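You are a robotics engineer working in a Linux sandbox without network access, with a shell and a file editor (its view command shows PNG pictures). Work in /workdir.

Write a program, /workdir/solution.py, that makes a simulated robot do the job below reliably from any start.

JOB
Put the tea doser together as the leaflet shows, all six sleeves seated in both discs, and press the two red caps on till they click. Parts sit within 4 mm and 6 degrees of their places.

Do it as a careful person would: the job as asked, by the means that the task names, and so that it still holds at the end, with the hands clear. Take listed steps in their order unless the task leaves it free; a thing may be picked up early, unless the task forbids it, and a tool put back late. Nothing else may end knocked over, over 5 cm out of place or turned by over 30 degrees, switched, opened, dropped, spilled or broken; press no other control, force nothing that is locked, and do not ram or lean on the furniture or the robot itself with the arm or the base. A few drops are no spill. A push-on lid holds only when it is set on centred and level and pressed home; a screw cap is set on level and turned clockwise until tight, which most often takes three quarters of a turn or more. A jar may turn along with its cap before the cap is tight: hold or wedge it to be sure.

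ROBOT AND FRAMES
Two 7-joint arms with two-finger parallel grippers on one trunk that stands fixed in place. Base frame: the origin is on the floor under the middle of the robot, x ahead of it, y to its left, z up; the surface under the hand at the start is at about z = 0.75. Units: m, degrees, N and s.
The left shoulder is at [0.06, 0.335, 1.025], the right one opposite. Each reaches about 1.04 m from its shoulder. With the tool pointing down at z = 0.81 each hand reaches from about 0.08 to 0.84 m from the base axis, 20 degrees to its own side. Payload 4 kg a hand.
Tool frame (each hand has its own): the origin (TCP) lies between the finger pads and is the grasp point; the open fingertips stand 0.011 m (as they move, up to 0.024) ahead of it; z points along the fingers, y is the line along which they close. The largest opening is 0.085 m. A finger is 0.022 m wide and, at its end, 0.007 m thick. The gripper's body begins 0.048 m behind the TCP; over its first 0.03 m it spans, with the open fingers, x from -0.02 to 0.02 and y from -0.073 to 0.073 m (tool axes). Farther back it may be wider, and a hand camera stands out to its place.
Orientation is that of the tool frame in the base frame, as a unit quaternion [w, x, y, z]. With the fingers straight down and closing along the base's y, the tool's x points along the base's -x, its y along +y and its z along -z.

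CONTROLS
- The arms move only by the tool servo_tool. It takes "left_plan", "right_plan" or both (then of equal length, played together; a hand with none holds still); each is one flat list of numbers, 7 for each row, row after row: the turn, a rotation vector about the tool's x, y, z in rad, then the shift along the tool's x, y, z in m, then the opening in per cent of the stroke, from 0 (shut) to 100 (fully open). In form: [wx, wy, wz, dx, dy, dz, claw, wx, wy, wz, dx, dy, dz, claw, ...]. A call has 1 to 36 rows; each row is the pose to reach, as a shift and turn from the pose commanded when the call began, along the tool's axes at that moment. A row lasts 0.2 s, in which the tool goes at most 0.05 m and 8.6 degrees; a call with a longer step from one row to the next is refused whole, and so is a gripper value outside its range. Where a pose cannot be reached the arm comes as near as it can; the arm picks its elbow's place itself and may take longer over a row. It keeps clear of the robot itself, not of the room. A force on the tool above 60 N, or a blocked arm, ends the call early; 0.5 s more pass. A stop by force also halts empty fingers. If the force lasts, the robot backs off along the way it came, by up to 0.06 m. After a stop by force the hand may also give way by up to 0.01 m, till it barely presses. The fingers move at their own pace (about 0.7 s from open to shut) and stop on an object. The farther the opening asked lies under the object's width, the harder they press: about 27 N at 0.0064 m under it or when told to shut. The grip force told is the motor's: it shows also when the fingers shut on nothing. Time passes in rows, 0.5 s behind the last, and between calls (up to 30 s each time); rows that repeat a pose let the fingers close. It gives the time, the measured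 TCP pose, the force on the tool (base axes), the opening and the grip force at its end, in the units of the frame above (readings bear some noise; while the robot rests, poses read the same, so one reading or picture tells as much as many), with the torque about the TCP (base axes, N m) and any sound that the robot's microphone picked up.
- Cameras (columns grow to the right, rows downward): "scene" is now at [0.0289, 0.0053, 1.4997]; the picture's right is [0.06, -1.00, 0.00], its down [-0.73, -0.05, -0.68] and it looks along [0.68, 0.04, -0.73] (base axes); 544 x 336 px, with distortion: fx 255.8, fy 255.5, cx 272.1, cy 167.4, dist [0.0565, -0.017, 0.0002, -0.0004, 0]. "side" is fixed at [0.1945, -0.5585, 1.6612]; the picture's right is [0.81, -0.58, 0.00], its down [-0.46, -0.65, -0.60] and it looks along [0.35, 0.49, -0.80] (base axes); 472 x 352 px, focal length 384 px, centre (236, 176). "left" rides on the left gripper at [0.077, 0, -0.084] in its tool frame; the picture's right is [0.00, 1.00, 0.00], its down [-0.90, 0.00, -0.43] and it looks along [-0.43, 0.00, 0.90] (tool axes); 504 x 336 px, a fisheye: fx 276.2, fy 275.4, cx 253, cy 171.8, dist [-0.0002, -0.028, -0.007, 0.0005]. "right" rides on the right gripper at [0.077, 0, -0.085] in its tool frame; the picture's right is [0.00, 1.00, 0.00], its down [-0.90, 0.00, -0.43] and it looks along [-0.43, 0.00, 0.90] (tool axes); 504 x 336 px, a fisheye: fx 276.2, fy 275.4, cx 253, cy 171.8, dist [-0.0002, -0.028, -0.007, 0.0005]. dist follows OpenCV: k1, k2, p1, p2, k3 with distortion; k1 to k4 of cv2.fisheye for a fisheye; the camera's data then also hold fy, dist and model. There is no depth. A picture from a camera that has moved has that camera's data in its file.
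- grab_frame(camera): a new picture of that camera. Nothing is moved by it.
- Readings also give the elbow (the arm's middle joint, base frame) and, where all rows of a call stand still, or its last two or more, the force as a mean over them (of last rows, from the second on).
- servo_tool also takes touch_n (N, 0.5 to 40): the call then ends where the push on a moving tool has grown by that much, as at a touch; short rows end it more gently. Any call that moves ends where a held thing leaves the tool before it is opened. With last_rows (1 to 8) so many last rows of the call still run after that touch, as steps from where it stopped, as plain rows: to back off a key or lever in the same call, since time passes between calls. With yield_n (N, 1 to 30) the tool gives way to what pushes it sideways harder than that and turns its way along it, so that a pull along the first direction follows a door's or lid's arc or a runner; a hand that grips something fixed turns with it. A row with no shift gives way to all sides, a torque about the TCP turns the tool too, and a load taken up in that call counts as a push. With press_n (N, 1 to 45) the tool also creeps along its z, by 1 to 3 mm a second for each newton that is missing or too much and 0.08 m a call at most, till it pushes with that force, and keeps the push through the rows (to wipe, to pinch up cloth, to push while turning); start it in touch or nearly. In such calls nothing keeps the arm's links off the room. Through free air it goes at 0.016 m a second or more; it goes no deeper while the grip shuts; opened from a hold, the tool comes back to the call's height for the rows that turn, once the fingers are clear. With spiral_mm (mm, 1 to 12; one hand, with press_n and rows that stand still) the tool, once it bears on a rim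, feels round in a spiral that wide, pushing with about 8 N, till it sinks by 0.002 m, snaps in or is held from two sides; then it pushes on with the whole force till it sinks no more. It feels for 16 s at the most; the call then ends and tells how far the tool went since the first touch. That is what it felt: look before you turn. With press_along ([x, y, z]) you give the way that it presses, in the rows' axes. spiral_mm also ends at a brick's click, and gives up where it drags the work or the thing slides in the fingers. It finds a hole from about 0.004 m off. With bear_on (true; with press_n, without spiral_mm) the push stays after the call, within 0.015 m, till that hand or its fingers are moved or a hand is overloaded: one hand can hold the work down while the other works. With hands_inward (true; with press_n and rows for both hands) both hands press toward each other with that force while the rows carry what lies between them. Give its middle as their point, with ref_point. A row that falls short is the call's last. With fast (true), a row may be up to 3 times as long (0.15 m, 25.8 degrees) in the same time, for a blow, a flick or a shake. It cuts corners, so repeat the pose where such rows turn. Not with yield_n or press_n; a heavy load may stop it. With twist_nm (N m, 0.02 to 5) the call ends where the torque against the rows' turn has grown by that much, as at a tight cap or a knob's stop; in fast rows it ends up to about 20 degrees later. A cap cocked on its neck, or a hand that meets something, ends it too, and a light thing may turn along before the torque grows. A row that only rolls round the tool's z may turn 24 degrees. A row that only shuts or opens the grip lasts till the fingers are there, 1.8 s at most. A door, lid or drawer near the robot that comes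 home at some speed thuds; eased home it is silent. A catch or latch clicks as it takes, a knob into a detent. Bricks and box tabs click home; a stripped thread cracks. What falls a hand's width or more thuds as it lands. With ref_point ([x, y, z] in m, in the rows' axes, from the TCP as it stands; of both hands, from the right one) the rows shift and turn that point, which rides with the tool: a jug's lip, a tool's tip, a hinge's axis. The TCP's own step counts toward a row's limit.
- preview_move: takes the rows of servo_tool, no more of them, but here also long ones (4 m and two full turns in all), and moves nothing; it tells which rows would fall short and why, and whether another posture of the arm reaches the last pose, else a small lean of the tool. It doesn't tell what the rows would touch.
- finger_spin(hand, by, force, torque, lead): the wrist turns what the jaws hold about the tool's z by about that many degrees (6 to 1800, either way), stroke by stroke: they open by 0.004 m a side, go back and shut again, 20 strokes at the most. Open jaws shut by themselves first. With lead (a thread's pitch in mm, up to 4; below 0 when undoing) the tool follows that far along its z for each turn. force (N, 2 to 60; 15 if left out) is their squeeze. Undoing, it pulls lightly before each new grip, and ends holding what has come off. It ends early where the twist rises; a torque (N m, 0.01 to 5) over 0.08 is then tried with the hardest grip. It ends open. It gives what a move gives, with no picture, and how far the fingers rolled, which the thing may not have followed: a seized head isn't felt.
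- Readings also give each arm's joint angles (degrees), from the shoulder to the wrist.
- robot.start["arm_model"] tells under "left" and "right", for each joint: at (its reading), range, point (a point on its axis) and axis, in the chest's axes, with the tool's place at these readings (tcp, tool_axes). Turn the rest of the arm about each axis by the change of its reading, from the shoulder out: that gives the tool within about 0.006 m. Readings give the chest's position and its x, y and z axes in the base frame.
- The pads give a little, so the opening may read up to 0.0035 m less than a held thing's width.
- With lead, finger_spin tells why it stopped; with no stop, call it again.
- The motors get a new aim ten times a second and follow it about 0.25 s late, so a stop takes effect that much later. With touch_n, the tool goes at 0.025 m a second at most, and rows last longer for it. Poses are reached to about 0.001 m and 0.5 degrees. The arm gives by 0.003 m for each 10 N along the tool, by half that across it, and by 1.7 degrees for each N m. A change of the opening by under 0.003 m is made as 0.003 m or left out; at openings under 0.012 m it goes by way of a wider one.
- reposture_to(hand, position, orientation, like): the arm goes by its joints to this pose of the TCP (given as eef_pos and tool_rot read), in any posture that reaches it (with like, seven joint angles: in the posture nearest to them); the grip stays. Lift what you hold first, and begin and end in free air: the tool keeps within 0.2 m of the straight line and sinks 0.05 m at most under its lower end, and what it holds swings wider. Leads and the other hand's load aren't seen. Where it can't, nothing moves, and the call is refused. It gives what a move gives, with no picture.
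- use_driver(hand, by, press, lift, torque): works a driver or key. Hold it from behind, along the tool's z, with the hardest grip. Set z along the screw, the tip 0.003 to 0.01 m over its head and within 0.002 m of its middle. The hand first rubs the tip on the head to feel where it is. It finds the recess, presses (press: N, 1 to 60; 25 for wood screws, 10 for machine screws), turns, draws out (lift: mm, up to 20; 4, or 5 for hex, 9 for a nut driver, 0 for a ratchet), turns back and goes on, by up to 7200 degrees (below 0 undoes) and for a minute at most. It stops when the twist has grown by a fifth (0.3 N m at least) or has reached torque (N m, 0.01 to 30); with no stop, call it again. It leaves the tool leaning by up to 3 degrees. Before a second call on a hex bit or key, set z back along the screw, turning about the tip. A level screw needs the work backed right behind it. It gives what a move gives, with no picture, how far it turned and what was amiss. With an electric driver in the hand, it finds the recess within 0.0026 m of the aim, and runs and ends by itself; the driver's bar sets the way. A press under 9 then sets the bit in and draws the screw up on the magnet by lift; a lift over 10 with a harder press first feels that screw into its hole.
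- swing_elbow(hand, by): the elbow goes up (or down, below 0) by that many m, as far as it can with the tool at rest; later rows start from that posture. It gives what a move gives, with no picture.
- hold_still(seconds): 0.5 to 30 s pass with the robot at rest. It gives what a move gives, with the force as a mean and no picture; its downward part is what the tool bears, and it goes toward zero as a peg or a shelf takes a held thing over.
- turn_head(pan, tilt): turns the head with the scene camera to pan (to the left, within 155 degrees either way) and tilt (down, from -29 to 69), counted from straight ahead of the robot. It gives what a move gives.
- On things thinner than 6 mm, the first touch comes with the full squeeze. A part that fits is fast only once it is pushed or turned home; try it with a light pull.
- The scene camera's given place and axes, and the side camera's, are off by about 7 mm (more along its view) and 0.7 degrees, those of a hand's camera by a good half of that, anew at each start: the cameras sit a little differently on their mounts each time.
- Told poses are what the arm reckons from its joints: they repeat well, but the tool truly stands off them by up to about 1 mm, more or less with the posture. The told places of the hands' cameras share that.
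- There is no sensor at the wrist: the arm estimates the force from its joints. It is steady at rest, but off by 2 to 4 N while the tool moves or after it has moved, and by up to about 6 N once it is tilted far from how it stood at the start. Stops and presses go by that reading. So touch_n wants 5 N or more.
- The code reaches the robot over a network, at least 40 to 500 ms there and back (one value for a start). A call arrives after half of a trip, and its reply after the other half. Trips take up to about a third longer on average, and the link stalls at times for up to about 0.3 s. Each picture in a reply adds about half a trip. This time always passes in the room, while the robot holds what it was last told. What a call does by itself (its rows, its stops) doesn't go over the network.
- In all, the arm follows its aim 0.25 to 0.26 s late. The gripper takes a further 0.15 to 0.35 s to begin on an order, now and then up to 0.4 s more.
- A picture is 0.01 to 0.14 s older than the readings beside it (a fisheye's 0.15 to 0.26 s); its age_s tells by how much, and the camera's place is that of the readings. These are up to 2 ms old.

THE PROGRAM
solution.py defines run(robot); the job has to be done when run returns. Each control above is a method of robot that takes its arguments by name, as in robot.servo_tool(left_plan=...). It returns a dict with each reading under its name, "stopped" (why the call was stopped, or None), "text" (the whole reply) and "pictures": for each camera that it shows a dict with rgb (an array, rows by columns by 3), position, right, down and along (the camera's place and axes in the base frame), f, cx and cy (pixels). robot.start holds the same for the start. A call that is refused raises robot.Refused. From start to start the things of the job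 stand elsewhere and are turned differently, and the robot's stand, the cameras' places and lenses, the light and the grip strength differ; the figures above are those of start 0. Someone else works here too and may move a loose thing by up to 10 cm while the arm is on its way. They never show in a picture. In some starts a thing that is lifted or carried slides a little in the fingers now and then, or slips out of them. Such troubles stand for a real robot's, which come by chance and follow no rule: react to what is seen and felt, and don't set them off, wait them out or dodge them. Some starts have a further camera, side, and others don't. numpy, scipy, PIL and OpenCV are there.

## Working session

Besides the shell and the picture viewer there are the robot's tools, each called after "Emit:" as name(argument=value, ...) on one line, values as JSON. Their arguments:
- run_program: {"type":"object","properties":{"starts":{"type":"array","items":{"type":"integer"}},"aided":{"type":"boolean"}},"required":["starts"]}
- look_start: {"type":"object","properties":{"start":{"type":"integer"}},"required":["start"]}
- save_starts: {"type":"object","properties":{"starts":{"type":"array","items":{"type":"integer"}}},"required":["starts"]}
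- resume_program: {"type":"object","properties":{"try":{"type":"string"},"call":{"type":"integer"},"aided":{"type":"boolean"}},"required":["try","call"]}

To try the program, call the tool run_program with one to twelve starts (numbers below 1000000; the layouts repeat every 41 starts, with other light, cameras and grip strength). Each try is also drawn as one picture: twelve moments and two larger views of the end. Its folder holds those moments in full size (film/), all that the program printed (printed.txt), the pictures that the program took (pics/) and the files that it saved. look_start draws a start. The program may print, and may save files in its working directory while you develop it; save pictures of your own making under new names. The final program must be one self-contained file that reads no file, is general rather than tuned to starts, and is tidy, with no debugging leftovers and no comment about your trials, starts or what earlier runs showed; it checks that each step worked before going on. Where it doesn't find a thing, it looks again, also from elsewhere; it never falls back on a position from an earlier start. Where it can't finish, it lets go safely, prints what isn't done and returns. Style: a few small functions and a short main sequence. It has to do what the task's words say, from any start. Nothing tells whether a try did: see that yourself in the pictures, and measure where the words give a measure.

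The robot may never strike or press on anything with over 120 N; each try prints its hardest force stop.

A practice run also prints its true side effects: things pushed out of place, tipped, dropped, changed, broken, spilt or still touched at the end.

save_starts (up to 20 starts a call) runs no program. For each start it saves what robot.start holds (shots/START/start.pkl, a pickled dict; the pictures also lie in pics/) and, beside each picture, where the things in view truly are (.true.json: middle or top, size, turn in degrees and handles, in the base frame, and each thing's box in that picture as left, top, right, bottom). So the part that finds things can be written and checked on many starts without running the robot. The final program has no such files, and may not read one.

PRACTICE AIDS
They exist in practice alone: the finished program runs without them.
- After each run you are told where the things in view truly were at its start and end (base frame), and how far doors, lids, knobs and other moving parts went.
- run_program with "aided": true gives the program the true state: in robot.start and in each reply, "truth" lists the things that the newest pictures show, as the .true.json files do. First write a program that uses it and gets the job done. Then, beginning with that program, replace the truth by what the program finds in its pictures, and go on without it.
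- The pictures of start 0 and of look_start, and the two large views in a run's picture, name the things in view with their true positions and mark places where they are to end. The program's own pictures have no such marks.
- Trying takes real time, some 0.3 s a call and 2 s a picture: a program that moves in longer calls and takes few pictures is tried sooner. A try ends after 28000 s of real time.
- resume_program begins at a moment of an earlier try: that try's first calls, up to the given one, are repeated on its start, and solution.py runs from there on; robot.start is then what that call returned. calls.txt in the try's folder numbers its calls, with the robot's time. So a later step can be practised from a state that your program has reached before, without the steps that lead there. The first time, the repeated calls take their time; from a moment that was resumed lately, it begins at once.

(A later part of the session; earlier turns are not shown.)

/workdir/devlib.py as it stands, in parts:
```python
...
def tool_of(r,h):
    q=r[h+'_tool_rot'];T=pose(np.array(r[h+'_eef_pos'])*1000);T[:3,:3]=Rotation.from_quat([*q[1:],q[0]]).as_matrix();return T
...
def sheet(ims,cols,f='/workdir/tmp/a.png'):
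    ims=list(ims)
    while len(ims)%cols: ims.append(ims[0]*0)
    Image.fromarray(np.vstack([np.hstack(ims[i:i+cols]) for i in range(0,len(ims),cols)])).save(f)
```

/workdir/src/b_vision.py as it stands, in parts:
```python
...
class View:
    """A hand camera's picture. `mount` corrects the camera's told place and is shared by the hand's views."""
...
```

```bash
cd /workdir && ls && cat src/a_model.py
```

```text
devlib.py
ex1.py
ex2.py
ex3.py
ex4.py
ex5.py
feas.py
geo.py
lib0.py
meas.py
meas1.py
pics
runs
shots
solution.py
src
start0
t1.py
t2.py
t3.py
tmp
tools_montage.py
"""Puts the tea doser together. Lengths are in mm, angles in degrees, poses are 4x4 matrices."""
from dataclasses import dataclass, field

import cv2
import numpy as np
from scipy.spatial.transform import Rotation

TABLE, TRAY = 750.0, 754.0
UP = np.array([0.0, 0.0, 1.0])


# ---------------------------------------------------------------- poses

def pose(at=(0, 0, 0), turn=(0, 0, 0)):
    T = np.eye(4)
    T[:3, :3] = Rotation.from_rotvec(np.radians(turn)).as_matrix()
    T[:3, 3] = at
    return T


def spot(x, y, z, yaw=0):
    return pose((x, y, z), (0, 0, yaw))


def inv(T):
    return np.linalg.inv(T)


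def apply(T, points):
    return points @ T[:3, :3].T + T[:3, 3]


def change(A, B):
    """Shift and turn that lead from pose A to pose B, in A's axes."""
    D = inv(A) @ B
    return np.r_[D[:3, 3], np.degrees(Rotation.from_matrix(D[:3, :3]).as_rotvec())]


def yaw_of(T):
    return np.degrees(np.arctan2(T[1, 0], T[0, 0]))


def lean_of(T):
    return np.degrees(np.arccos(min(T[2, 2], 1)))


def wrap(angle, period=360):
    return (angle + period / 2) % period - period / 2


def norm(v):
    return np.linalg.norm(v, axis=-1)


# ---------------------------------------------------------------- the parts

@dataclass(eq=False)
class Kind:
    """Shape and look of a part, with its origin in the middle of its foot."""
    name: str
    drums: list                 # upright cylinders: x, y, radius, bottom, top
    rims: list                  # further circular edges: x, y, radius, height
    key: tuple                  # the circle to search for: radius, height
    colour: tuple               # its usual colour, and the distance from the axis where it shows
    boxes: list = field(default_factory=list)       # x0, x1, y0, y1, z0, z1
    period: float = 0           # the turn after which it looks the same; 0 if round
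    width: float = 0            # between the pads
    grip_z: float = 0           # height of the pads' middle


SIX = [(42 * np.cos(a), 42 * np.sin(a)) for a in np.radians(np.arange(0, 360, 60))]
POST_X, RING_X, HOPPER_X, PIN_TOP = -84, 102, -42, 187

STAND = Kind("stand",
             [(0, 0, 18, 11, 88), (0, 0, 64, 88.5, 94), (0, 0, 6, 94, 167), (0, 0, 4, 167, 186),
              (POST_X, 0, 10, 11, 121.5), (POST_X, 0, 4, 121.5, 186), (RING_X, 0, 28.4, 11, 14)],
             [(42, 0, 10, 94), (RING_X, 0, 23.6, 14)], (64, 94), ((165, 165, 167), 25),
             [(-104.5, 135.5, -60, 60, 0, 11.5)], 360, 12, 146)
BEAKER = Kind("beaker", [(0, 0, 23, 0, 48)], [(0, 0, 20, 48)], (21.5, 48), ((205, 203, 205), 21.5),
              width=46, grip_z=47)
CUP = Kind("cup disc", [(0, 0, 62, 0, 9.5), (0, 0, 12.8, 9.5, 30)],
           [(0, 0, 6.3, 30)] + [(x, y, 13.5, 9.5) for x, y in SIX], (62, 9.5), ((235, 232, 228), 58),
           period=60, width=26, grip_z=29)
SLEEVE = Kind("sleeve", [(0, 0, 12.8, 0, 40)], [(0, 0, 10, 40)], (11.5, 40), ((125, 115, 55), 11.5),
              width=26, grip_z=39)
COVER = Kind("cover disc", [(0, 0, 62, 0, 9.5), (0, 0, 13, 9.5, 28)],
             [(0, 0, 6.3, 28)] + [(x, y, 10.1, 9.5) for x, y in SIX], (62, 9.5), ((68, 118, 187), 57),
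             period=60, width=26, grip_z=29)
SPACER = Kind("spacer", [(0, 0, 10, 0, 46)], [(0, 0, 5, 46)], (10, 46), ((85, 86, 88), 7.5),
              width=20, grip_z=41)
BRIDGE = Kind("bridge", [], [(0, 0, 14, 8), (-42, 0, 4.6, 8), (42, 0, 4.6, 8)], (14, 8), ((82, 125, 105), 17.5),
              [(-56, 56, -21, 21, 0, 8)], 180, 42, 7)
CAP = Kind("cap", [(0, 0, 10, 0, 14.7)], [], (10, 14.7), ((235, 100, 97), 5), width=20, grip_z=19)
HOPPER = Kind("hopper", [(0, 0, 40, 78, 97.5)], [(0, 0, 37, 97.5)], (38.5, 97.5), ((180, 174, 155), 28),
              width=80, grip_z=90)
LID = Kind("lid", [(0, 0, 41, 7, 10), (0, 0, 8.8, 10, 26.5)], [], (41, 10), ((82, 83, 85), 30),
           width=18, grip_z=29)


@dataclass(eq=False)
class Thing:
    kind: Kind
    pose: np.ndarray


def circle(x, y, radius, z):
    a = np.linspace(0, 2 * np.pi, int(20 + radius), endpoint=False)
    out = np.c_[np.cos(a), np.sin(a), 0 * a]
    return out * radius + (x, y, z), np.cross(UP, out)


def line(a, b):
    a, b = np.array(a, float), np.array(b, float)
    n = int(3 + norm(b - a) / 6)
    return np.linspace(a, b, n + 2)[1:-1], np.tile((b - a) / norm(b - a), (n, 1))


def outline(kind, eye):
    """Points on the part's edges as seen from the eye, and the edges' directions there."""
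    edges = [circle(*rim) for rim in kind.rims]
    for x, y, radius, bottom, top in kind.drums:
        edges += [circle(x, y, radius, bottom), circle(x, y, radius, top)]
        away = eye[:2] - (x, y)
        if norm(away) > radius and top - bottom > 12:
            for side in (-1, 1):
                a = np.arctan2(away[1], away[0]) + side * np.arccos(radius / norm(away))
                at = (x + radius * np.cos(a), y + radius * np.sin(a))
                edges.append(line((*at, bottom), (*at, top)))
    for x0, x1, y0, y1, bottom, top in kind.boxes:
        corners = [(x0, y0), (x1, y0), (x1, y1), (x0, y1)]
        edges += [line((*corners[i - 1], z), (*corners[i], z)) for i in range(4) for z in (bottom, top)]
    return np.vstack([e[0] for e in edges]), np.vstack([e[1] for e in edges])


def hidden(drums, boxes, points, eye, grow):
    """Which points the solids, grown by so much, hide from the eye."""
    ray = eye - points + 1e-9
    result = np.zeros(len(points), bool)
    for x, y, radius, bottom, top in drums:
        span = np.sort(([bottom - grow, top + grow] - points[:, 2:]) / ray[:, 2:]).clip(0, 1)
        off = points[:, :2] - (x, y)
        nearest = (-(off * ray[:, :2]).sum(1) / (ray[:, :2] ** 2).sum(1)).clip(*span.T)
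        result |= (span[:, 1] > span[:, 0]) & (norm(off + nearest[:, None] * ray[:, :2]) < radius + grow)
    for box in np.array(boxes, float):
        a, b = (box[0::2] - grow - points) / ray, (box[1::2] + grow - points) / ray
        result |= np.minimum(a, b).max(1).clip(0) < np.maximum(a, b).min(1).clip(None, 1)
    return result


def tip_ahead(opening):
    """How far the fingertips stand ahead of the TCP."""
    return np.sqrt(57.15 ** 2 - (opening / 2 - 5.45) ** 2) - 32.5


def hand_boxes(opening):
    """Fingers, links, body, wrist and cameras in the tool frame."""
    t, y = tip_ahead(opening), opening / 2
    half = [(-11, 11, y, y + 7, t - 20, t), (-11, 11, y, y + 13, t - 38, t - 20),
            (-14, 14, y, y + 31, t - 58, t - 36), (-20, 20, min(y, 8), y + 14, -68, t - 38),
            (-14, 14, 0, min(74, y + 54), -95, t - 56), (-20, 20, 0, 44, -100, -62),
            (-38, 38, 0, 43, -150, -92), (-46, 46, 0, 46, -350, -140),
            (0, 80, 0, 48, -200, -150), (60, 100, 0, 20, -110, -74)]
    return np.array([box for x0, x1, y0, y1, z0, z1 in half
                     for box in ((x0, x1, y0, y1, z0, z1), (x0, x1, -y1, -y0, z0, z1))], float)
```

```bash
cd /workdir && cat src/b_vision.py
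```

```text
# ---------------------------------------------------------------- seeing

VERBOSE = False  #DBG
# How loosely a pose is known beforehand, as shifts and turns in its own axes.
STANDING = np.array([30, 30, 0.6, 0.15, 0.15, 10])
ROUGH = np.array([30, 30, 4, 0.7, 0.7, 10])


class View:
    """A hand camera's picture. `mount` corrects the camera's told place and is shared by the hand's views."""

    def __init__(self, picture, mount, tool, opening):
        self.lens, self.mount, self.tool, self.opening = picture, mount, tool, opening
        self.image = cv2.GaussianBlur(picture["rgb"].astype(np.float32), (0, 0), 0.7)
        self.told = pose(1000 * np.array(picture["position"]))
        axes = np.array([picture[k] for k in ("right", "down", "along")]).T
        self.told[:3, :3] = Rotation.from_matrix(axes).as_matrix()

    @property
    def camera(self):
        return self.told @ self.mount

    def project(self, points):
        p, lens = apply(inv(self.camera), points), self.lens
        radius = norm(p[..., :2]) + 1e-9
        angle = np.arctan2(radius, p[..., 2]).clip(0, 1.4)
        bent = angle * np.polyval([*lens["dist"][::-1], 1], angle ** 2)
        return p[..., :2] * (bent / radius)[..., None] * (lens["f"], lens["fy"]) + (lens["cx"], lens["cy"])

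    def sample(self, pixels):
        pixels = pixels.astype(np.float32)
        return cv2.remap(self.image, pixels, None, cv2.INTER_LINEAR, borderMode=cv2.BORDER_REPLICATE)

    def shows(self, points, things=(), own=None):
        """Which points lie in the picture and are hidden neither by the hand nor by the things."""
        pixels, eye = self.project(points), self.camera[:3, 3]
        size = np.array(self.image.shape[1::-1])
        seen = (np.abs(pixels - size / 2) < size / 2 - 5).all(1) & (norm(pixels - size / 2) < 0.54 * size[0])
        to_tool = inv(self.tool)
        seen &= ~hidden([], hand_boxes(self.opening)[:12], apply(to_tool, points), apply(to_tool, eye), 1)
        for thing in things:
            to_thing = inv(thing.pose)
            seen &= ~hidden(thing.kind.drums, thing.kind.boxes, apply(to_thing, points), apply(to_thing, eye),
                            -0.2 if thing is own else 1)
        return seen


class Edges:
    """The picture's edge strength across a thing's outline, and how the outline moves with the thing."""
    STEP = 0.25

    def __init__(self, view, thing, others, reach):
        points, along = outline(thing.kind, apply(inv(thing.pose), view.camera[:3, 3]))
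        points, along = apply(thing.pose, points), along @ thing.pose[:3, :3].T
        seen = view.shows(points, [thing] + [t for t in others if t is not thing], thing)
        self.points, along, self.count = points[seen], along[seen], int(seen.sum())
        if not self.count:
            return
        pixels = view.project(self.points)
        slopes = np.stack([view.project(self.points + 0.1 * e) - pixels for e in np.eye(3)], -1) / 0.1
        tangent = np.einsum("nij,nj->ni", slopes, along)
        tangent /= norm(tangent)[:, None] + 1e-9
        normal = tangent[:, ::-1] * (1, -1)
        self.pull = np.einsum("ni,nij->nj", normal, slopes)
        steps = np.arange(-reach - 0.75, reach + 0.76, self.STEP)
        across = pixels[:, None] + steps[:, None] * normal[:, None]
        left, middle, right = (view.sample(across + k * tangent[:, None]) for k in (-1, 0, 1))
        mean = (left + middle + right) / 3
        self.steps = steps[3:-3]
        self.strength = norm(mean[:, 6:] - mean[:, :-6])
        self.askew = 0.75 * norm(right - left)[:, 3:-3]

    def rates(self, T):
        """Pixels across the edge for each mm and degree by which the frame T moves the points."""
        R = T[:3, :3]
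        return np.c_[self.pull @ R, np.radians(np.cross(self.points - T[:3, 3], self.pull)) @ R]

    def support(self, offsets):
        """Mean edge evidence for each row of offsets of the outline, in pixels."""
        clean = (self.strength - self.askew).clip(0)
        index = np.rint((offsets - self.steps[0]) / self.STEP).astype(int).clip(0, len(self.steps) - 1)
        return (clean / (clean + 20))[np.arange(self.count), index].mean(-1)

    def nearest(self):
        """Offset and weight of the likeliest edge at each point."""
        s, rows = self.strength, np.arange(self.count)
        peaks = np.zeros_like(s)
        peaks[:, 1:-1] = (s - self.askew).clip(0)[:, 1:-1] * (s[:, 1:-1] >= s[:, :-2]) * (s[:, 1:-1] > s[:, 2:])
        peaks /= peaks + 20
        i = (peaks * np.exp(-(self.steps / self.steps[-1]) ** 2)).argmax(1).clip(1, s.shape[1] - 2)
        a, b, c = s[rows, i - 1], s[rows, i], s[rows, i + 1]
        between = ((a - c) / np.minimum(a - 2 * b + c, -1e-6)).clip(-1, 1) * self.STEP / 2
        return self.steps[i] + between, peaks[rows, i]


def snap(view, thing, others, ranges):
    """Moves the thing to where its outline finds most edges, within ranges in its own axes; returns the support."""
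    edges = Edges(view, thing, others, 24)
    if edges.count < 12:
        return 0
    count = 25 if np.count_nonzero(ranges) < 3 else 13
    moves = np.stack(np.meshgrid(*[np.linspace(-r, r, count if r else 1) for r in ranges]), -1).reshape(-1, 6)
    support = edges.support(moves @ edges.rates(thing.pose).T) - 0.02 * norm(moves / np.maximum(ranges, 1e-9)) ** 2
    thing.pose = thing.pose @ pose(*moves[support.argmax()].reshape(2, 3))
    return support.max()


def fit(views, things, others=(), spread=STANDING, expected=None, mount=None, reaches=(4, 3, 2, 2)):
    """Fits the things' poses, and the camera mount if given, to the edges in the views.

    Each pose is drawn toward the expected one within the spread. Returns for each thing
    the share of its visible outline that lies on an edge."""
    expected = expected or [thing.pose.copy() for thing in things]
    size = 6 * len(things) + 6
    stiffness = np.r_[np.tile(spread, len(things)), [3, 3, 3, 0.3, 0.3, 0.3] if mount is not None else [1e-4] * 6] ** -2.0
    for reach in reaches:
        rates, offsets, weights, owners = [np.zeros((0, size))], [[]], [[]], [[]]
        for view in views:
            for k, thing in enumerate(things):
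                edges = Edges(view, thing, [*things, *others], reach)
                if edges.count:
                    rate = np.zeros((edges.count, size))
                    rate[:, 6 * k:6 * k + 6], rate[:, -6:] = edges.rates(thing.pose), -edges.rates(view.camera)
                    for pile, values in zip((rates, offsets, weights, owners), (rate, *edges.nearest(), [k] * edges.count)):
                        pile.append(values)
        rates, offsets, weights, owners = (np.concatenate(pile) for pile in (rates, offsets, weights, owners))
        prior = np.concatenate([change(t.pose, e) for t, e in zip(things, expected)]
                               + [np.zeros(6) if mount is None else change(mount, np.eye(4))])
        step = np.zeros(size)
        for _ in range(8):
            w = weights / (1 + ((offsets - rates @ step) / (0.35 * reach)) ** 2) ** 2
            step = np.linalg.solve(rates.T @ (rates * w[:, None]) + np.diag(stiffness),
                                   rates.T @ (w * offsets) + stiffness * prior)
        for k, thing in enumerate(things):
            thing.pose = thing.pose @ pose(*step[6 * k:6 * k + 6].reshape(2, 3))
        if mount is not None:
            mount[:] = mount @ pose(*step[-6:].reshape(2, 3))
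    found = (np.abs(offsets - rates @ step) < 1) & (weights > 0.25)
    return [found[owners == k].sum() / max((owners == k).sum(), 25) for k in range(len(things))]


def colour_match(rgb, usual):
    """1 where a colour is the usual one, falling toward 0 with the difference in hue and brightness."""
    ratio = np.log((rgb + 15) / (np.array(usual) + 15.0))
    light = ratio.mean(-1)
    return 1 / (1 + (norm(ratio - light[..., None]) / 0.22) ** 2 + (light / 0.5) ** 2)


def circles(view, kind, foot):
    """Places on a level at which the picture shows the kind's circle in its colour, best first, with scores."""
    cell, (radius, height) = 1.5, kind.key
    x, y = np.mgrid[-350:350:cell, -450:450:cell] + view.camera[:2, 3, None, None]
    pixels = view.project(np.dstack([x, y, 0 * x + foot + height]))
    inside = ((pixels > 0) & (pixels < view.image.shape[1::-1])).all(2)
    flat = view.sample(pixels)
    gx, gy = np.gradient(flat, axis=(0, 1))
    oriented = ((gx + 1j * gy) ** 2).sum(2) * inside
    oriented /= np.abs(oriented) + 100
    half = int(max(radius, kind.colour[1]) / cell) + 4
    u, v = np.mgrid[-half:half + 1, -half:half + 1] * cell
    rim, band = (np.exp(-((np.hypot(u, v) - r) / w) ** 2) for r, w in ((radius, 2), (kind.colour[1], 1.2)))
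    rim = rim * np.exp(2j * np.arctan2(v, u)) / rim.sum()
    score = cv2.filter2D(oriented.real, -1, rim.real) + cv2.filter2D(oriented.imag, -1, rim.imag)
    score *= colour_match(cv2.filter2D(flat, -1, band / band.sum()).clip(0), kind.colour[0]) * inside
    peaks = np.argwhere((score == cv2.dilate(score, np.ones((15, 15)))) & (score > 0.06))
    return sorted(((score[i, j], x[i, j], y[i, j]) for i, j in peaks), reverse=True)


def settle(view, thing, others, reach=6):
    """Refines the pose of a thing that stands within reach of where it is believed; returns the fit's quality."""
    snap(view, thing, others, (reach, reach, 0, 0, 0, 3 if thing.kind.period else 0))
    return fit([view], [thing], others)[0]


def find(view, kind, foot, others=(), count=1, top=None):
    """Up to count things of the kind that stand on that level. `top` is a part that covers its search circle."""
    found = []
    for score, x, y in circles(view, *((top.kind, top.pose[2, 3]) if top else (kind, foot)))[:count + 2]:
        turned = [Thing(kind, spot(x, y, foot, yaw)) for yaw in range(0, kind.period or 1, 10)]
        around = [*others, Thing(top.kind, spot(x, y, top.pose[2, 3]))] if top else others
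        thing = max(turned, key=lambda t: snap(view, t, around, (3, 3, 0, 0, 0, 6 if kind.period else 0)))
        quality = fit([view], [thing], around, ROUGH, reaches=(6, 4, 3, 2, 2))[0]
        print("   cand", kind.name, thing.pose[:2, 3].round(), round(score, 2), round(quality, 2)) if VERBOSE else 0  #DBG
        if quality > 0.5 and score > 0.12:
            found.append((score * quality ** 2, Thing(kind, spot(*thing.pose[:2, 3], foot, yaw_of(thing.pose)))))
    return [thing for _, thing in sorted(found, key=lambda f: -f[0])[:count]]
```

```bash
cd /workdir && cat src/c_arm.py && cat src/z_dev.py && cat ex5.py && cat devlib.py
```

```text
# ---------------------------------------------------------------- moving

STROKE = 85.3
POSTURE = [-10, 17, -34, 89, 22, 55, -30]       # elbow up, wrist in the middle of its range


class Trouble(Exception):
    """A step that did not work."""


class Slipped(Trouble):
    """The part has left the fingers."""


def aimed(at, heading, tilt):
    """A tool pose with the fingers tilted from straight down toward the heading and the camera on top."""
    return spot(*at, heading) @ pose(turn=(0, -tilt, 0)) @ pose(turn=(180, 0, 0))


def moved(T, shift):
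    return pose(shift) @ T


def at_height(T, z):
    return moved(T, UP * (z - T[2, 3]))


class Arm:
    """One arm with its gripper and camera."""

    def __init__(self, robot, side):
        self.robot, self.side = robot, side
        self.outward = 1 if side == "left" else -1
        self.shoulder = np.array([60, 335 * self.outward, 1025])
        self.mount = np.eye(4)
        self.asked = STROKE
        self.read(robot.start)
        self.aim = self.tool

    def read(self, reply):
        w, x, y, z = reply[self.side + "_tool_rot"]
        self.tool = pose(1000 * np.array(reply[self.side + "_eef_pos"]))
        self.tool[:3, :3] = Rotation.from_quat([x, y, z, w]).as_matrix()
        self.opening = 1000 * reply[self.side + "_opening"]
        self.force = np.array(reply[self.side + "_force"])
        self.reply = reply

    def servo(self, poses, **options):
        """Plays one row for each pose, in as many calls as it takes; returns why it stopped, if it did."""
        for first in range(0, len(poses), 36):
            steps = [change(self.aim, T) for T in poses[first:first + 36]]
            rows = [[*np.radians(s[3:]), *s[:3] / 1000, 100 * self.asked / STROKE] for s in steps]
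            self.read(self.robot.servo_tool(**{self.side + "_plan": np.ravel(rows).tolist()}, **options))
            self.aim = self.aim @ pose(*steps[-1].reshape(2, 3))
            miss = change(self.aim, self.tool)
            say("      servo", self.side, len(steps), options, "at", self.tool[:3, 3].round(1), "miss", miss.round(1), "F", self.force, "open", round(self.opening, 1), self.reply["stopped"], extra(self.reply))  #DBG
            if self.reply["stopped"] or "press_n" in options or norm(miss[:3]) > 8 or norm(miss[3:]) > 2:
                self.aim = self.tool
                return self.reply["stopped"] or ("pressed" if "press_n" in options else "fell short")
            if norm(self.force) < 6:
                self.aim = self.aim @ pose(*(miss * (0.25 if norm(miss[:3]) < 1.3 else 1)).reshape(2, 3))
        return None

    def path(self, targets, step):
        """Rows along straight lines through the targets, with a pause at each."""
        rows, last = [], self.aim
        for target in targets:
            way = change(last, target)
            n = int(max(norm(way[:3]) / step, norm(way[3:]) / 7)) + 1
            rows += [last @ pose(*(way * k / n).reshape(2, 3)) for k in range(1, n + 1)] + [target] * 2
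            last = target
        return rows

    def go(self, *targets, step=35, opening=None):
        """Moves through free air."""
        self.asked = self.asked if opening is None else opening
        stopped = self.servo(self.path(targets, step))
        if stopped:
            raise Trouble(f"the {self.side} arm stopped: {stopped}")

    def fingers(self, opening):
        self.asked = opening
        self.servo([self.aim] * 4)

    def reposture(self, target):
        x, y, z, w = Rotation.from_matrix(target[:3, :3]).as_quat().tolist()
        self.read(self.robot.reposture_to(hand=self.side, position=(target[:3, 3] / 1000).tolist(),
                                          orientation=[w, x, y, z], like=POSTURE))
        self.aim = self.tool

    def look(self):
        picture = self.robot.grab_frame(camera=self.side)["pictures"][self.side]
        return View(picture, self.mount, self.tool, self.opening)

    def overview(self):
        return aimed((600, 210 * self.outward, 1070), 0, 27)

    def parking(self):
        return aimed((470, 460 * self.outward, 1070), 0, 25)


import pickle, time
def say(*a): print(*a)
def extra(r):
    std=('stopped','text','time','pictures','truth','chest position','chest axes','head pan, tilt')
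    lines=[l for l in r['text'].split('\n') if not l.startswith(('time:','left_','right_','chest ','head pan','left joints','right joints'))]
    keys={k:v for k,v in r.items() if k not in std and not k.startswith(('left','right'))}
    return f't={r.get("time")} {lines or ""} {keys or ""}'
class Recorder:
    def __init__(s,robot):
        s.r=robot;s.start=robot.start;s.Refused=robot.Refused;s.f=open('rec.pkl','wb');pickle.dump(('start',{},robot.start),s.f);s.truth=robot.start.get('truth');s.n=0;s.known={}
    def __getattr__(s,n):
        def call(**kw):
            r=getattr(s.r,n)(**kw);s.n+=1;pickle.dump((n,kw,r),s.f);s.f.flush()
            if n=='grab_frame': print('      [pic',s.n,']')
            if n=='grab_frame' and r.get('truth'):
                s.truth=r['truth']
                for t in s.truth:
                    key=(t['name'],tuple(t['centre']),t['yaw'],t['tilt'])
                    if key not in s.known and s.known.get(0): print('      TRUTH',*key,t['foot_top_z'])
                    s.known[key]=1
                s.known[0]=1
            return r
        return call
_run=run
def run(robot):
    np.set_printoptions(precision=2,suppress=True,linewidth=200)
    rec=Recorder(robot)
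    for t in robot.start.get('truth') or []: rec.known[(t['name'],tuple(t['centre']),t['yaw'],t['tilt'])]=1
    _run(rec)
def run(robot):
    arms=[Arm(robot,s) for s in('left','right')]
    for a in arms: a.reposture(a.parking())
    for a in arms:
        a.go(a.overview()); a.look()
        for h,t in((-60,35),(35,15),(0,45)):
            c=np.array([620,290*a.outward,760]);T=aimed(c,h*a.outward,t);ax=T[:3,:3]@[-.43,0,.9]
            T=moved(T,-ax*(330/-ax[2])-T[:3,:3]@[77,0,-84]);a.go(T);a.look()
        a.go(aimed((600,0,1030),-20*a.outward,30));a.look()
        a.go(a.parking())
import os
os.environ['OMP_NUM_THREADS']='1';os.environ['OPENBLAS_NUM_THREADS']='1'
import glob,pickle,json,time
from PIL import Image
for f in sorted(glob.glob('/workdir/src/[a-y]_*.py')): exec(compile(open(f).read(),f,'exec'))
np.set_printoptions(precision=2,suppress=True,linewidth=170)
NAMES={'doser stand':STAND,'cup disc':CUP,'cover disc':COVER,'dosing sleeve':SLEEVE,'spacer':SPACER,'hopper bridge':BRIDGE,'hopper':HOPPER,'hopper lid':LID,'catch beaker':BEAKER,'retaining cap':CAP}
def true_things(tr):
    out=[]
    for t in tr:
        k=NAMES.get(t['name'])
        if k is None: continue
        T=spot(t['centre'][0]*1000,t['centre'][1]*1000,t['foot_top_z'][0]*1000,t['yaw'])
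        if k is STAND: T=T@spot(-15,0,0)
        out.append(Thing(k,T))
    return out
def tool_of(r,h):
    q=r[h+'_tool_rot'];T=pose(np.array(r[h+'_eef_pos'])*1000);T[:3,:3]=Rotation.from_quat([*q[1:],q[0]]).as_matrix();return T
def draw(view,things,s=2,col=(255,0,255)):
    im=cv2.resize(view.lens['rgb'],None,fx=s,fy=s,interpolation=cv2.INTER_CUBIC)
    for t in things:
        e=Edges(view,t,things,2)
        for u,v in view.project(e.points): cv2.circle(im,(int((u*s+(s-1)/2)*16),int((v*s+(s-1)/2)*16)),13,col,-1,cv2.LINE_AA,4)
    return im
def sheet(ims,cols,f='/workdir/tmp/a.png'):
    ims=list(ims)
    while len(ims)%cols: ims.append(ims[0]*0)
    Image.fromarray(np.vstack([np.hstack(ims[i:i+cols]) for i in range(0,len(ims),cols)])).save(f)
```

View /workdir/start0/pics/000_scene.png

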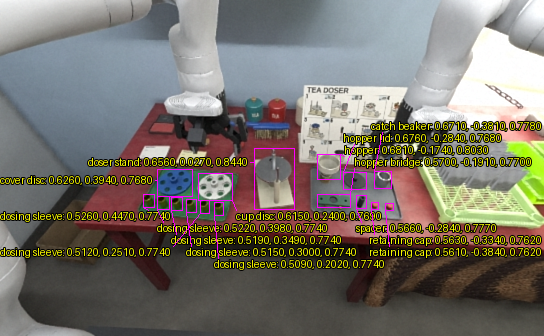

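```bash
cd /workdir && cat feas.py && cat t3.py && ls runs runs/007_start1 && cat shots/0/pics/*scene.true.json | head -c 2500
```

```text
from geo import *
from scipy.spatial.transform import Rotation as Rot
def rz(d): return Rot.from_euler('z',d,degrees=True).as_matrix()
def att(az,t): return rz(az)@Rot.from_euler('y',-t,degrees=True).as_matrix()@np.diag([1,-1,-1.])
def tip(w): return np.sqrt(57.15**2-(w/2-5.45)**2)-32.5
def boxes(w):
    t=tip(w);y=w/2
    B=[(-11,11,y,y+7,t-20,t),(-11,11,y,y+13,t-38,t-20),(-14,14,y,y+31,t-58,t-36),(-20,20,min(y,8),y+14,-68,t-38),(-14,14,0,min(74,y+54),-95,t-56),(-20,20,0,44,-100,-62),(-38,38,0,43,-150,-92),(-46,46,0,46,-350,-140),(60,100,0,20,-110,-74),(0,80,0,48,-200,-150)]
    return np.array(B,float)
def cloud(drums):
    P=[]
    for x,y,r,z0,z1 in drums:
        if r<=13:
            P+=[(x,y,z,r) for z in np.arange(z1-r,z0,-5)]
        a=np.linspace(0,2*np.pi,max(8,int(r)),endpoint=False)
        for z in ((z1,) if r<=13 else (z0,z1)): P+=[(x+r*np.cos(b),y+r*np.sin(b),z,0) for b in a]
    return np.array(P)
def clear(C,p,R,w,floor):
    Q=(C[:,:3]-p)@R;Q[:,1]=abs(Q[:,1]);B=boxes(w)
    d=np.maximum(B[:,0::2]-Q[:,None],Q[:,None]-B[:,1::2])
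    c=(np.linalg.norm(d.clip(0),axis=2)+d.max(2).clip(None,0)-C[:,3:]).min()
    z=(p[2]+B[1:,0]*R[2,0]+B[1:,5]*R[2,2]).min()-floor
    return min(c,z)
hexa=[(42*np.cos(k*np.pi/3),42*np.sin(k*np.pi/3)) for k in range(6)]
S=[(0,0,64,88,94),(0,0,6,94,168),(0,0,4,168,187),(-84,0,10,10,122),(-84,0,4,122,187),(60,0,14,60,88)]
cup=[(0,0,62,94,104),(0,0,13,104,124)]
sl=[(x,y,13,99,139) for x,y in hexa]
cov=[(0,0,62,134,144),(0,0,13,144,162)]
steps={'beaker':('right',(102,0,11+38),46,S),'cup':('left',(0,0,94+29),26,S)}
for k in range(6): steps[f's{k}']=('left',(*hexa[k],99+40),26,S+cup+sl[:k]+sl[k+1:])
steps.update(cover=('left',(0,0,134+29),26,S),spacer=('right',(-84,0,122+42),20,S+cov),bridge=('right',(-42,0,175),42,S+cov),
 cap0=('right',(0,0,176+19),20,S+[(-84,0,10,176,193)]),cap1=('right',(-84,0,176+19),20,S+[(0,0,10,176,193)]),hopper=('right',(-42,0,146+88),79,S),lid=('right',(-42,0,240+29),18,S))
AZ=np.arange(-180,180,5);TI=np.arange(10,66,5)
CL={}
for n,(h,c,w,obs) in steps.items():
    C=cloud(obs);CL[n]=np.array([[clear(C,np.array(c)-att(a,t)[:,2]*(tip(w)-12),att(a,t),w+5,11) for t in TI] for a in AZ])
    if n=='bridge': CL[n][(AZ%180)!=0]=-9
def need(n,o,yaw,maxt=55,hand=None):
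    h,c,w,obs=steps[n];h=hand or h;c=o+rz(yaw)@c;sh=np.array([60,335 if h=='left' else -335,1025])
    a=np.radians(AZ+yaw)[:,None];t=np.radians(TI)[None]
    z=np.stack([np.sin(t)*np.cos(a),np.sin(t)*np.sin(a),-np.cos(t)+0*a],-1)
    D=np.linalg.norm(c+[0,0,15]-z*(309.5+tip(w)-12)-sh,axis=-1)
    D[(CL[n]<2.2)|(TI>maxt)]=999;i=np.unravel_index(D.argmin(),D.shape)
    return D[i],(AZ[i[0]]+yaw+180)%360-180,TI[i[1]]
if __name__=='__main__':
    for n in('beaker','cup','s0','s1','s3','spacer'):
        print(n)
        for j in range(0,len(TI),2): print('%2d'%TI[j],''.join('#' if v<0 else str(min(9,int(v))) for v in CL[n][:,j]))
    print('        ',' '.join('%6s'%n for n in steps))
    for i in range(30):
        t=truth(i)[0];yaw=t['yaw'];o=np.array([*t['centre'][:2],.75])*1000-rz(yaw)@[15,0,0]
        print('%2d %4d '%(i,yaw),' '.join('%6d'%need(n,o,yaw)[0] for n in steps))
from devlib import *
import devlib,collections
FOOT={STAND:750,BRIDGE:766}
res=collections.defaultdict(list)
t0=time.time()
for i in range(0,30):
    s=pickle.load(open(f'shots/{i}/start.pkl','rb'))
    TT=true_things(json.load(open(f'shots/{i}/pics/000_scene.true.json'))['things'])
    for h,kinds in(('left',(COVER,CUP,SLEEVE,STAND)),('right',(BRIDGE,CAP,SPACER,LID,BEAKER,HOPPER))):
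        v=View(s['pictures'][h],np.eye(4),tool_of(s,h),85)
        for k in kinds:
            tr=[t for t in TT if t.kind is k]
            vis=[t for t in tr if v.shows(apply(t.pose,circle(0,0,*k.key)[0])).mean()>.9 and norm(t.pose[:2,3]-v.camera[:2,3])<330]
            if len(vis)<len(tr): continue
            c=circles(v,k,FOOT.get(k,754))
            good=[x for x in c if min(norm(t.pose[:2,3]-x[1:]) for t in tr)<14];bad=[x for x in c if x not in good]
            F=find(v,k,FOOT.get(k,754),count=len(tr))
            ok=len(F)==len(tr) and all(min(norm(t.pose[:2,3]-f.pose[:2,3])+(abs(wrap(yaw_of(t.pose)-yaw_of(f.pose),k.period)) if k.period else 0) for f in F)<14 for t in tr)
            res[k.name].append((ok,good[len(tr)-1][0] if len(good)>=len(tr) else 0,bad[0][0] if bad else 0))
            if not ok: print(i,k.name,[f.pose[:2,3] for f in F],[t.pose[:2,3] for t in tr])
for k,v in res.items():
    v=np.array(v);print(k,len(v),v[:,0].sum(),'true min',v[:,1].min().round(2),'false max',v[:,2].max().round(2))
print(time.time()-t0)
runs:
003_start0
004_start0
005_start3
006_start3
007_start1
007_start10
007_start16
007_start2
007_start22
007_start28
007_start4
007_start6

runs/007_start1:
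calls.txt
film
film.png
pics
printed.txt
rec.pkl
solution.py
{"time_s": 0.0, "things": [{"name": "doser stand", "centre": [0.656, 0.027, 0.844], "size": [0.24, 0.128, 0.187], "yaw": 11.0, "tilt": 0, "foot_top_z": [0.75, 0.937], "box": [254, 148, 294, 209]}, {"name": "cup disc", "centre": [0.615, 0.24, 0.769], "size": [0.125, 0.124, 0.03], "yaw": -79.0, "tilt": 0, "foot_top_z": [0.754, 0.784], "box": [198, 173, 232, 200]}, {"name": "cover disc", "centre": [0.626, 0.394, 0.768], "size": [0.125, 0.124, 0.028], "yaw": -79.0, "tilt": 0, "foot_top_z": [0.754, 0.782], "box": [157, 169, 192, 196]}, {"name": "dosing sleeve", "centre": [0.526, 0.447, 0.774], "size": [0.026, 0.026, 0.04], "yaw": -94.0, "tilt": 0, "foot_top_z": [0.754, 0.794], "box": [143, 194, 154, 207]}, {"name": "dosing sleeve", "centre": [0.522, 0.398, 0.774], "size": [0.026, 0.026, 0.04], "yaw": -94.0, "tilt": 0, "foot_top_z": [0.754, 0.794], "box": [157, 196, 169, 209]}, {"name": "dosing sleeve", "centre": [0.519, 0.349, 0.774], "size": [0.026, 0.026, 0.04], "yaw": -94.0, "tilt": 0, "foot_top_z": [0.754, 0.794], "box": [171, 197, 182, 210]}, {"name": "dosing sleeve", "centre": [0.515, 0.3, 0.774], "size": [0.026, 0.026, 0.04], "yaw": -94.0, "tilt": 0, "foot_top_z": [0.754, 0.794], "box": [186, 199, 196, 212]}, {"name": "dosing sleeve", "centre": [0.512, 0.251, 0.774], "size": [0.026, 0.026, 0.04], "yaw": -94.0, "tilt": 0, "foot_top_z": [0.754, 0.794], "box": [200, 200, 209, 213]}, {"name": "dosing sleeve", "centre": [0.509, 0.202, 0.774], "size": [0.026, 0.026, 0.04], "yaw": -94.0, "tilt": 0, "foot_top_z": [0.754, 0.794], "box": [214, 202, 223, 215]}, {"name": "spacer", "centre": [0.566, -0.284, 0.777], "size": [0.02, 0.02, 0.046], "yaw": -93.0, "tilt": 0, "foot_top_z": [0.754, 0.8], "box": [356, 195, 366, 208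]}, {"name": "hopper bridge", "centre": [0.57, -0.191, 0.77], "size": [0.112, 0.042, 0.008], "yaw": -93.0, "tilt": 0, "foot_top_z": [0.766, 0.774], "box": [317, 194, 350, 207]}, {"name": "hopper", "centre": [0.681, -0.174, 0.803], "size": [0.08, 0.08, 0.098], "yaw": -93.0, "tilt": 0, "foot_top_z": [0.754, 0.852], "box": [317, 154, 340, 179]}, {"name": "hopper lid", "centre": [0.676, -0.284, 0.768], "size": [0.082, 0.082, 0.028], "yaw": -93.0, "tilt": 0, "foot_top_z": [0.754, 0.782], "box": [343, 172, 366, 189]}, {"name": "catch beaker", "centre": [0.671, -0.381, 0.778], "size": [0.046, 0.046, 0.048], "yaw": -93.0, "tilt": 0, "foot_top_z": [0.754, 0.802], "box": [374, 171, 391, 188]}, {"name": "retaining cap", "centre": [0.563, -0.334, 0.762], "size":
```

```bash
cd /workdir && cat > t4.py <<'EOF'
from devlib import *
import sys
def load(p):
    f=open(p,'rb');L=[]
    while True:
        try: L.append(pickle.load(f))
        except EOFError: return L
def views(L):
    last=L[0][2];out=[];M={'left':np.eye(4),'right':np.eye(4)}
    for n,kw,r in L[1:]:
        if n=='grab_frame':
            h=kw['camera']
            if h in M: out.append((h,View(r['pictures'][h],M[h],tool_of(last,h),last[h+'_opening']*1000),r.get('truth')))
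        else: last=r
    return out,M
if __name__=='__main__':
    L=load(f'runs/007_start{sys.argv[1]}/rec.pkl');V,M=views(L)
    sheet([v.lens['rgb'] for h,v,t in V],5)
    sheet([V[i][1].lens['rgb'] for i in (0,1,2,3,4,5,6,7,8)],3)
EOF
python t4.py 16
```

```text
(no output)
```

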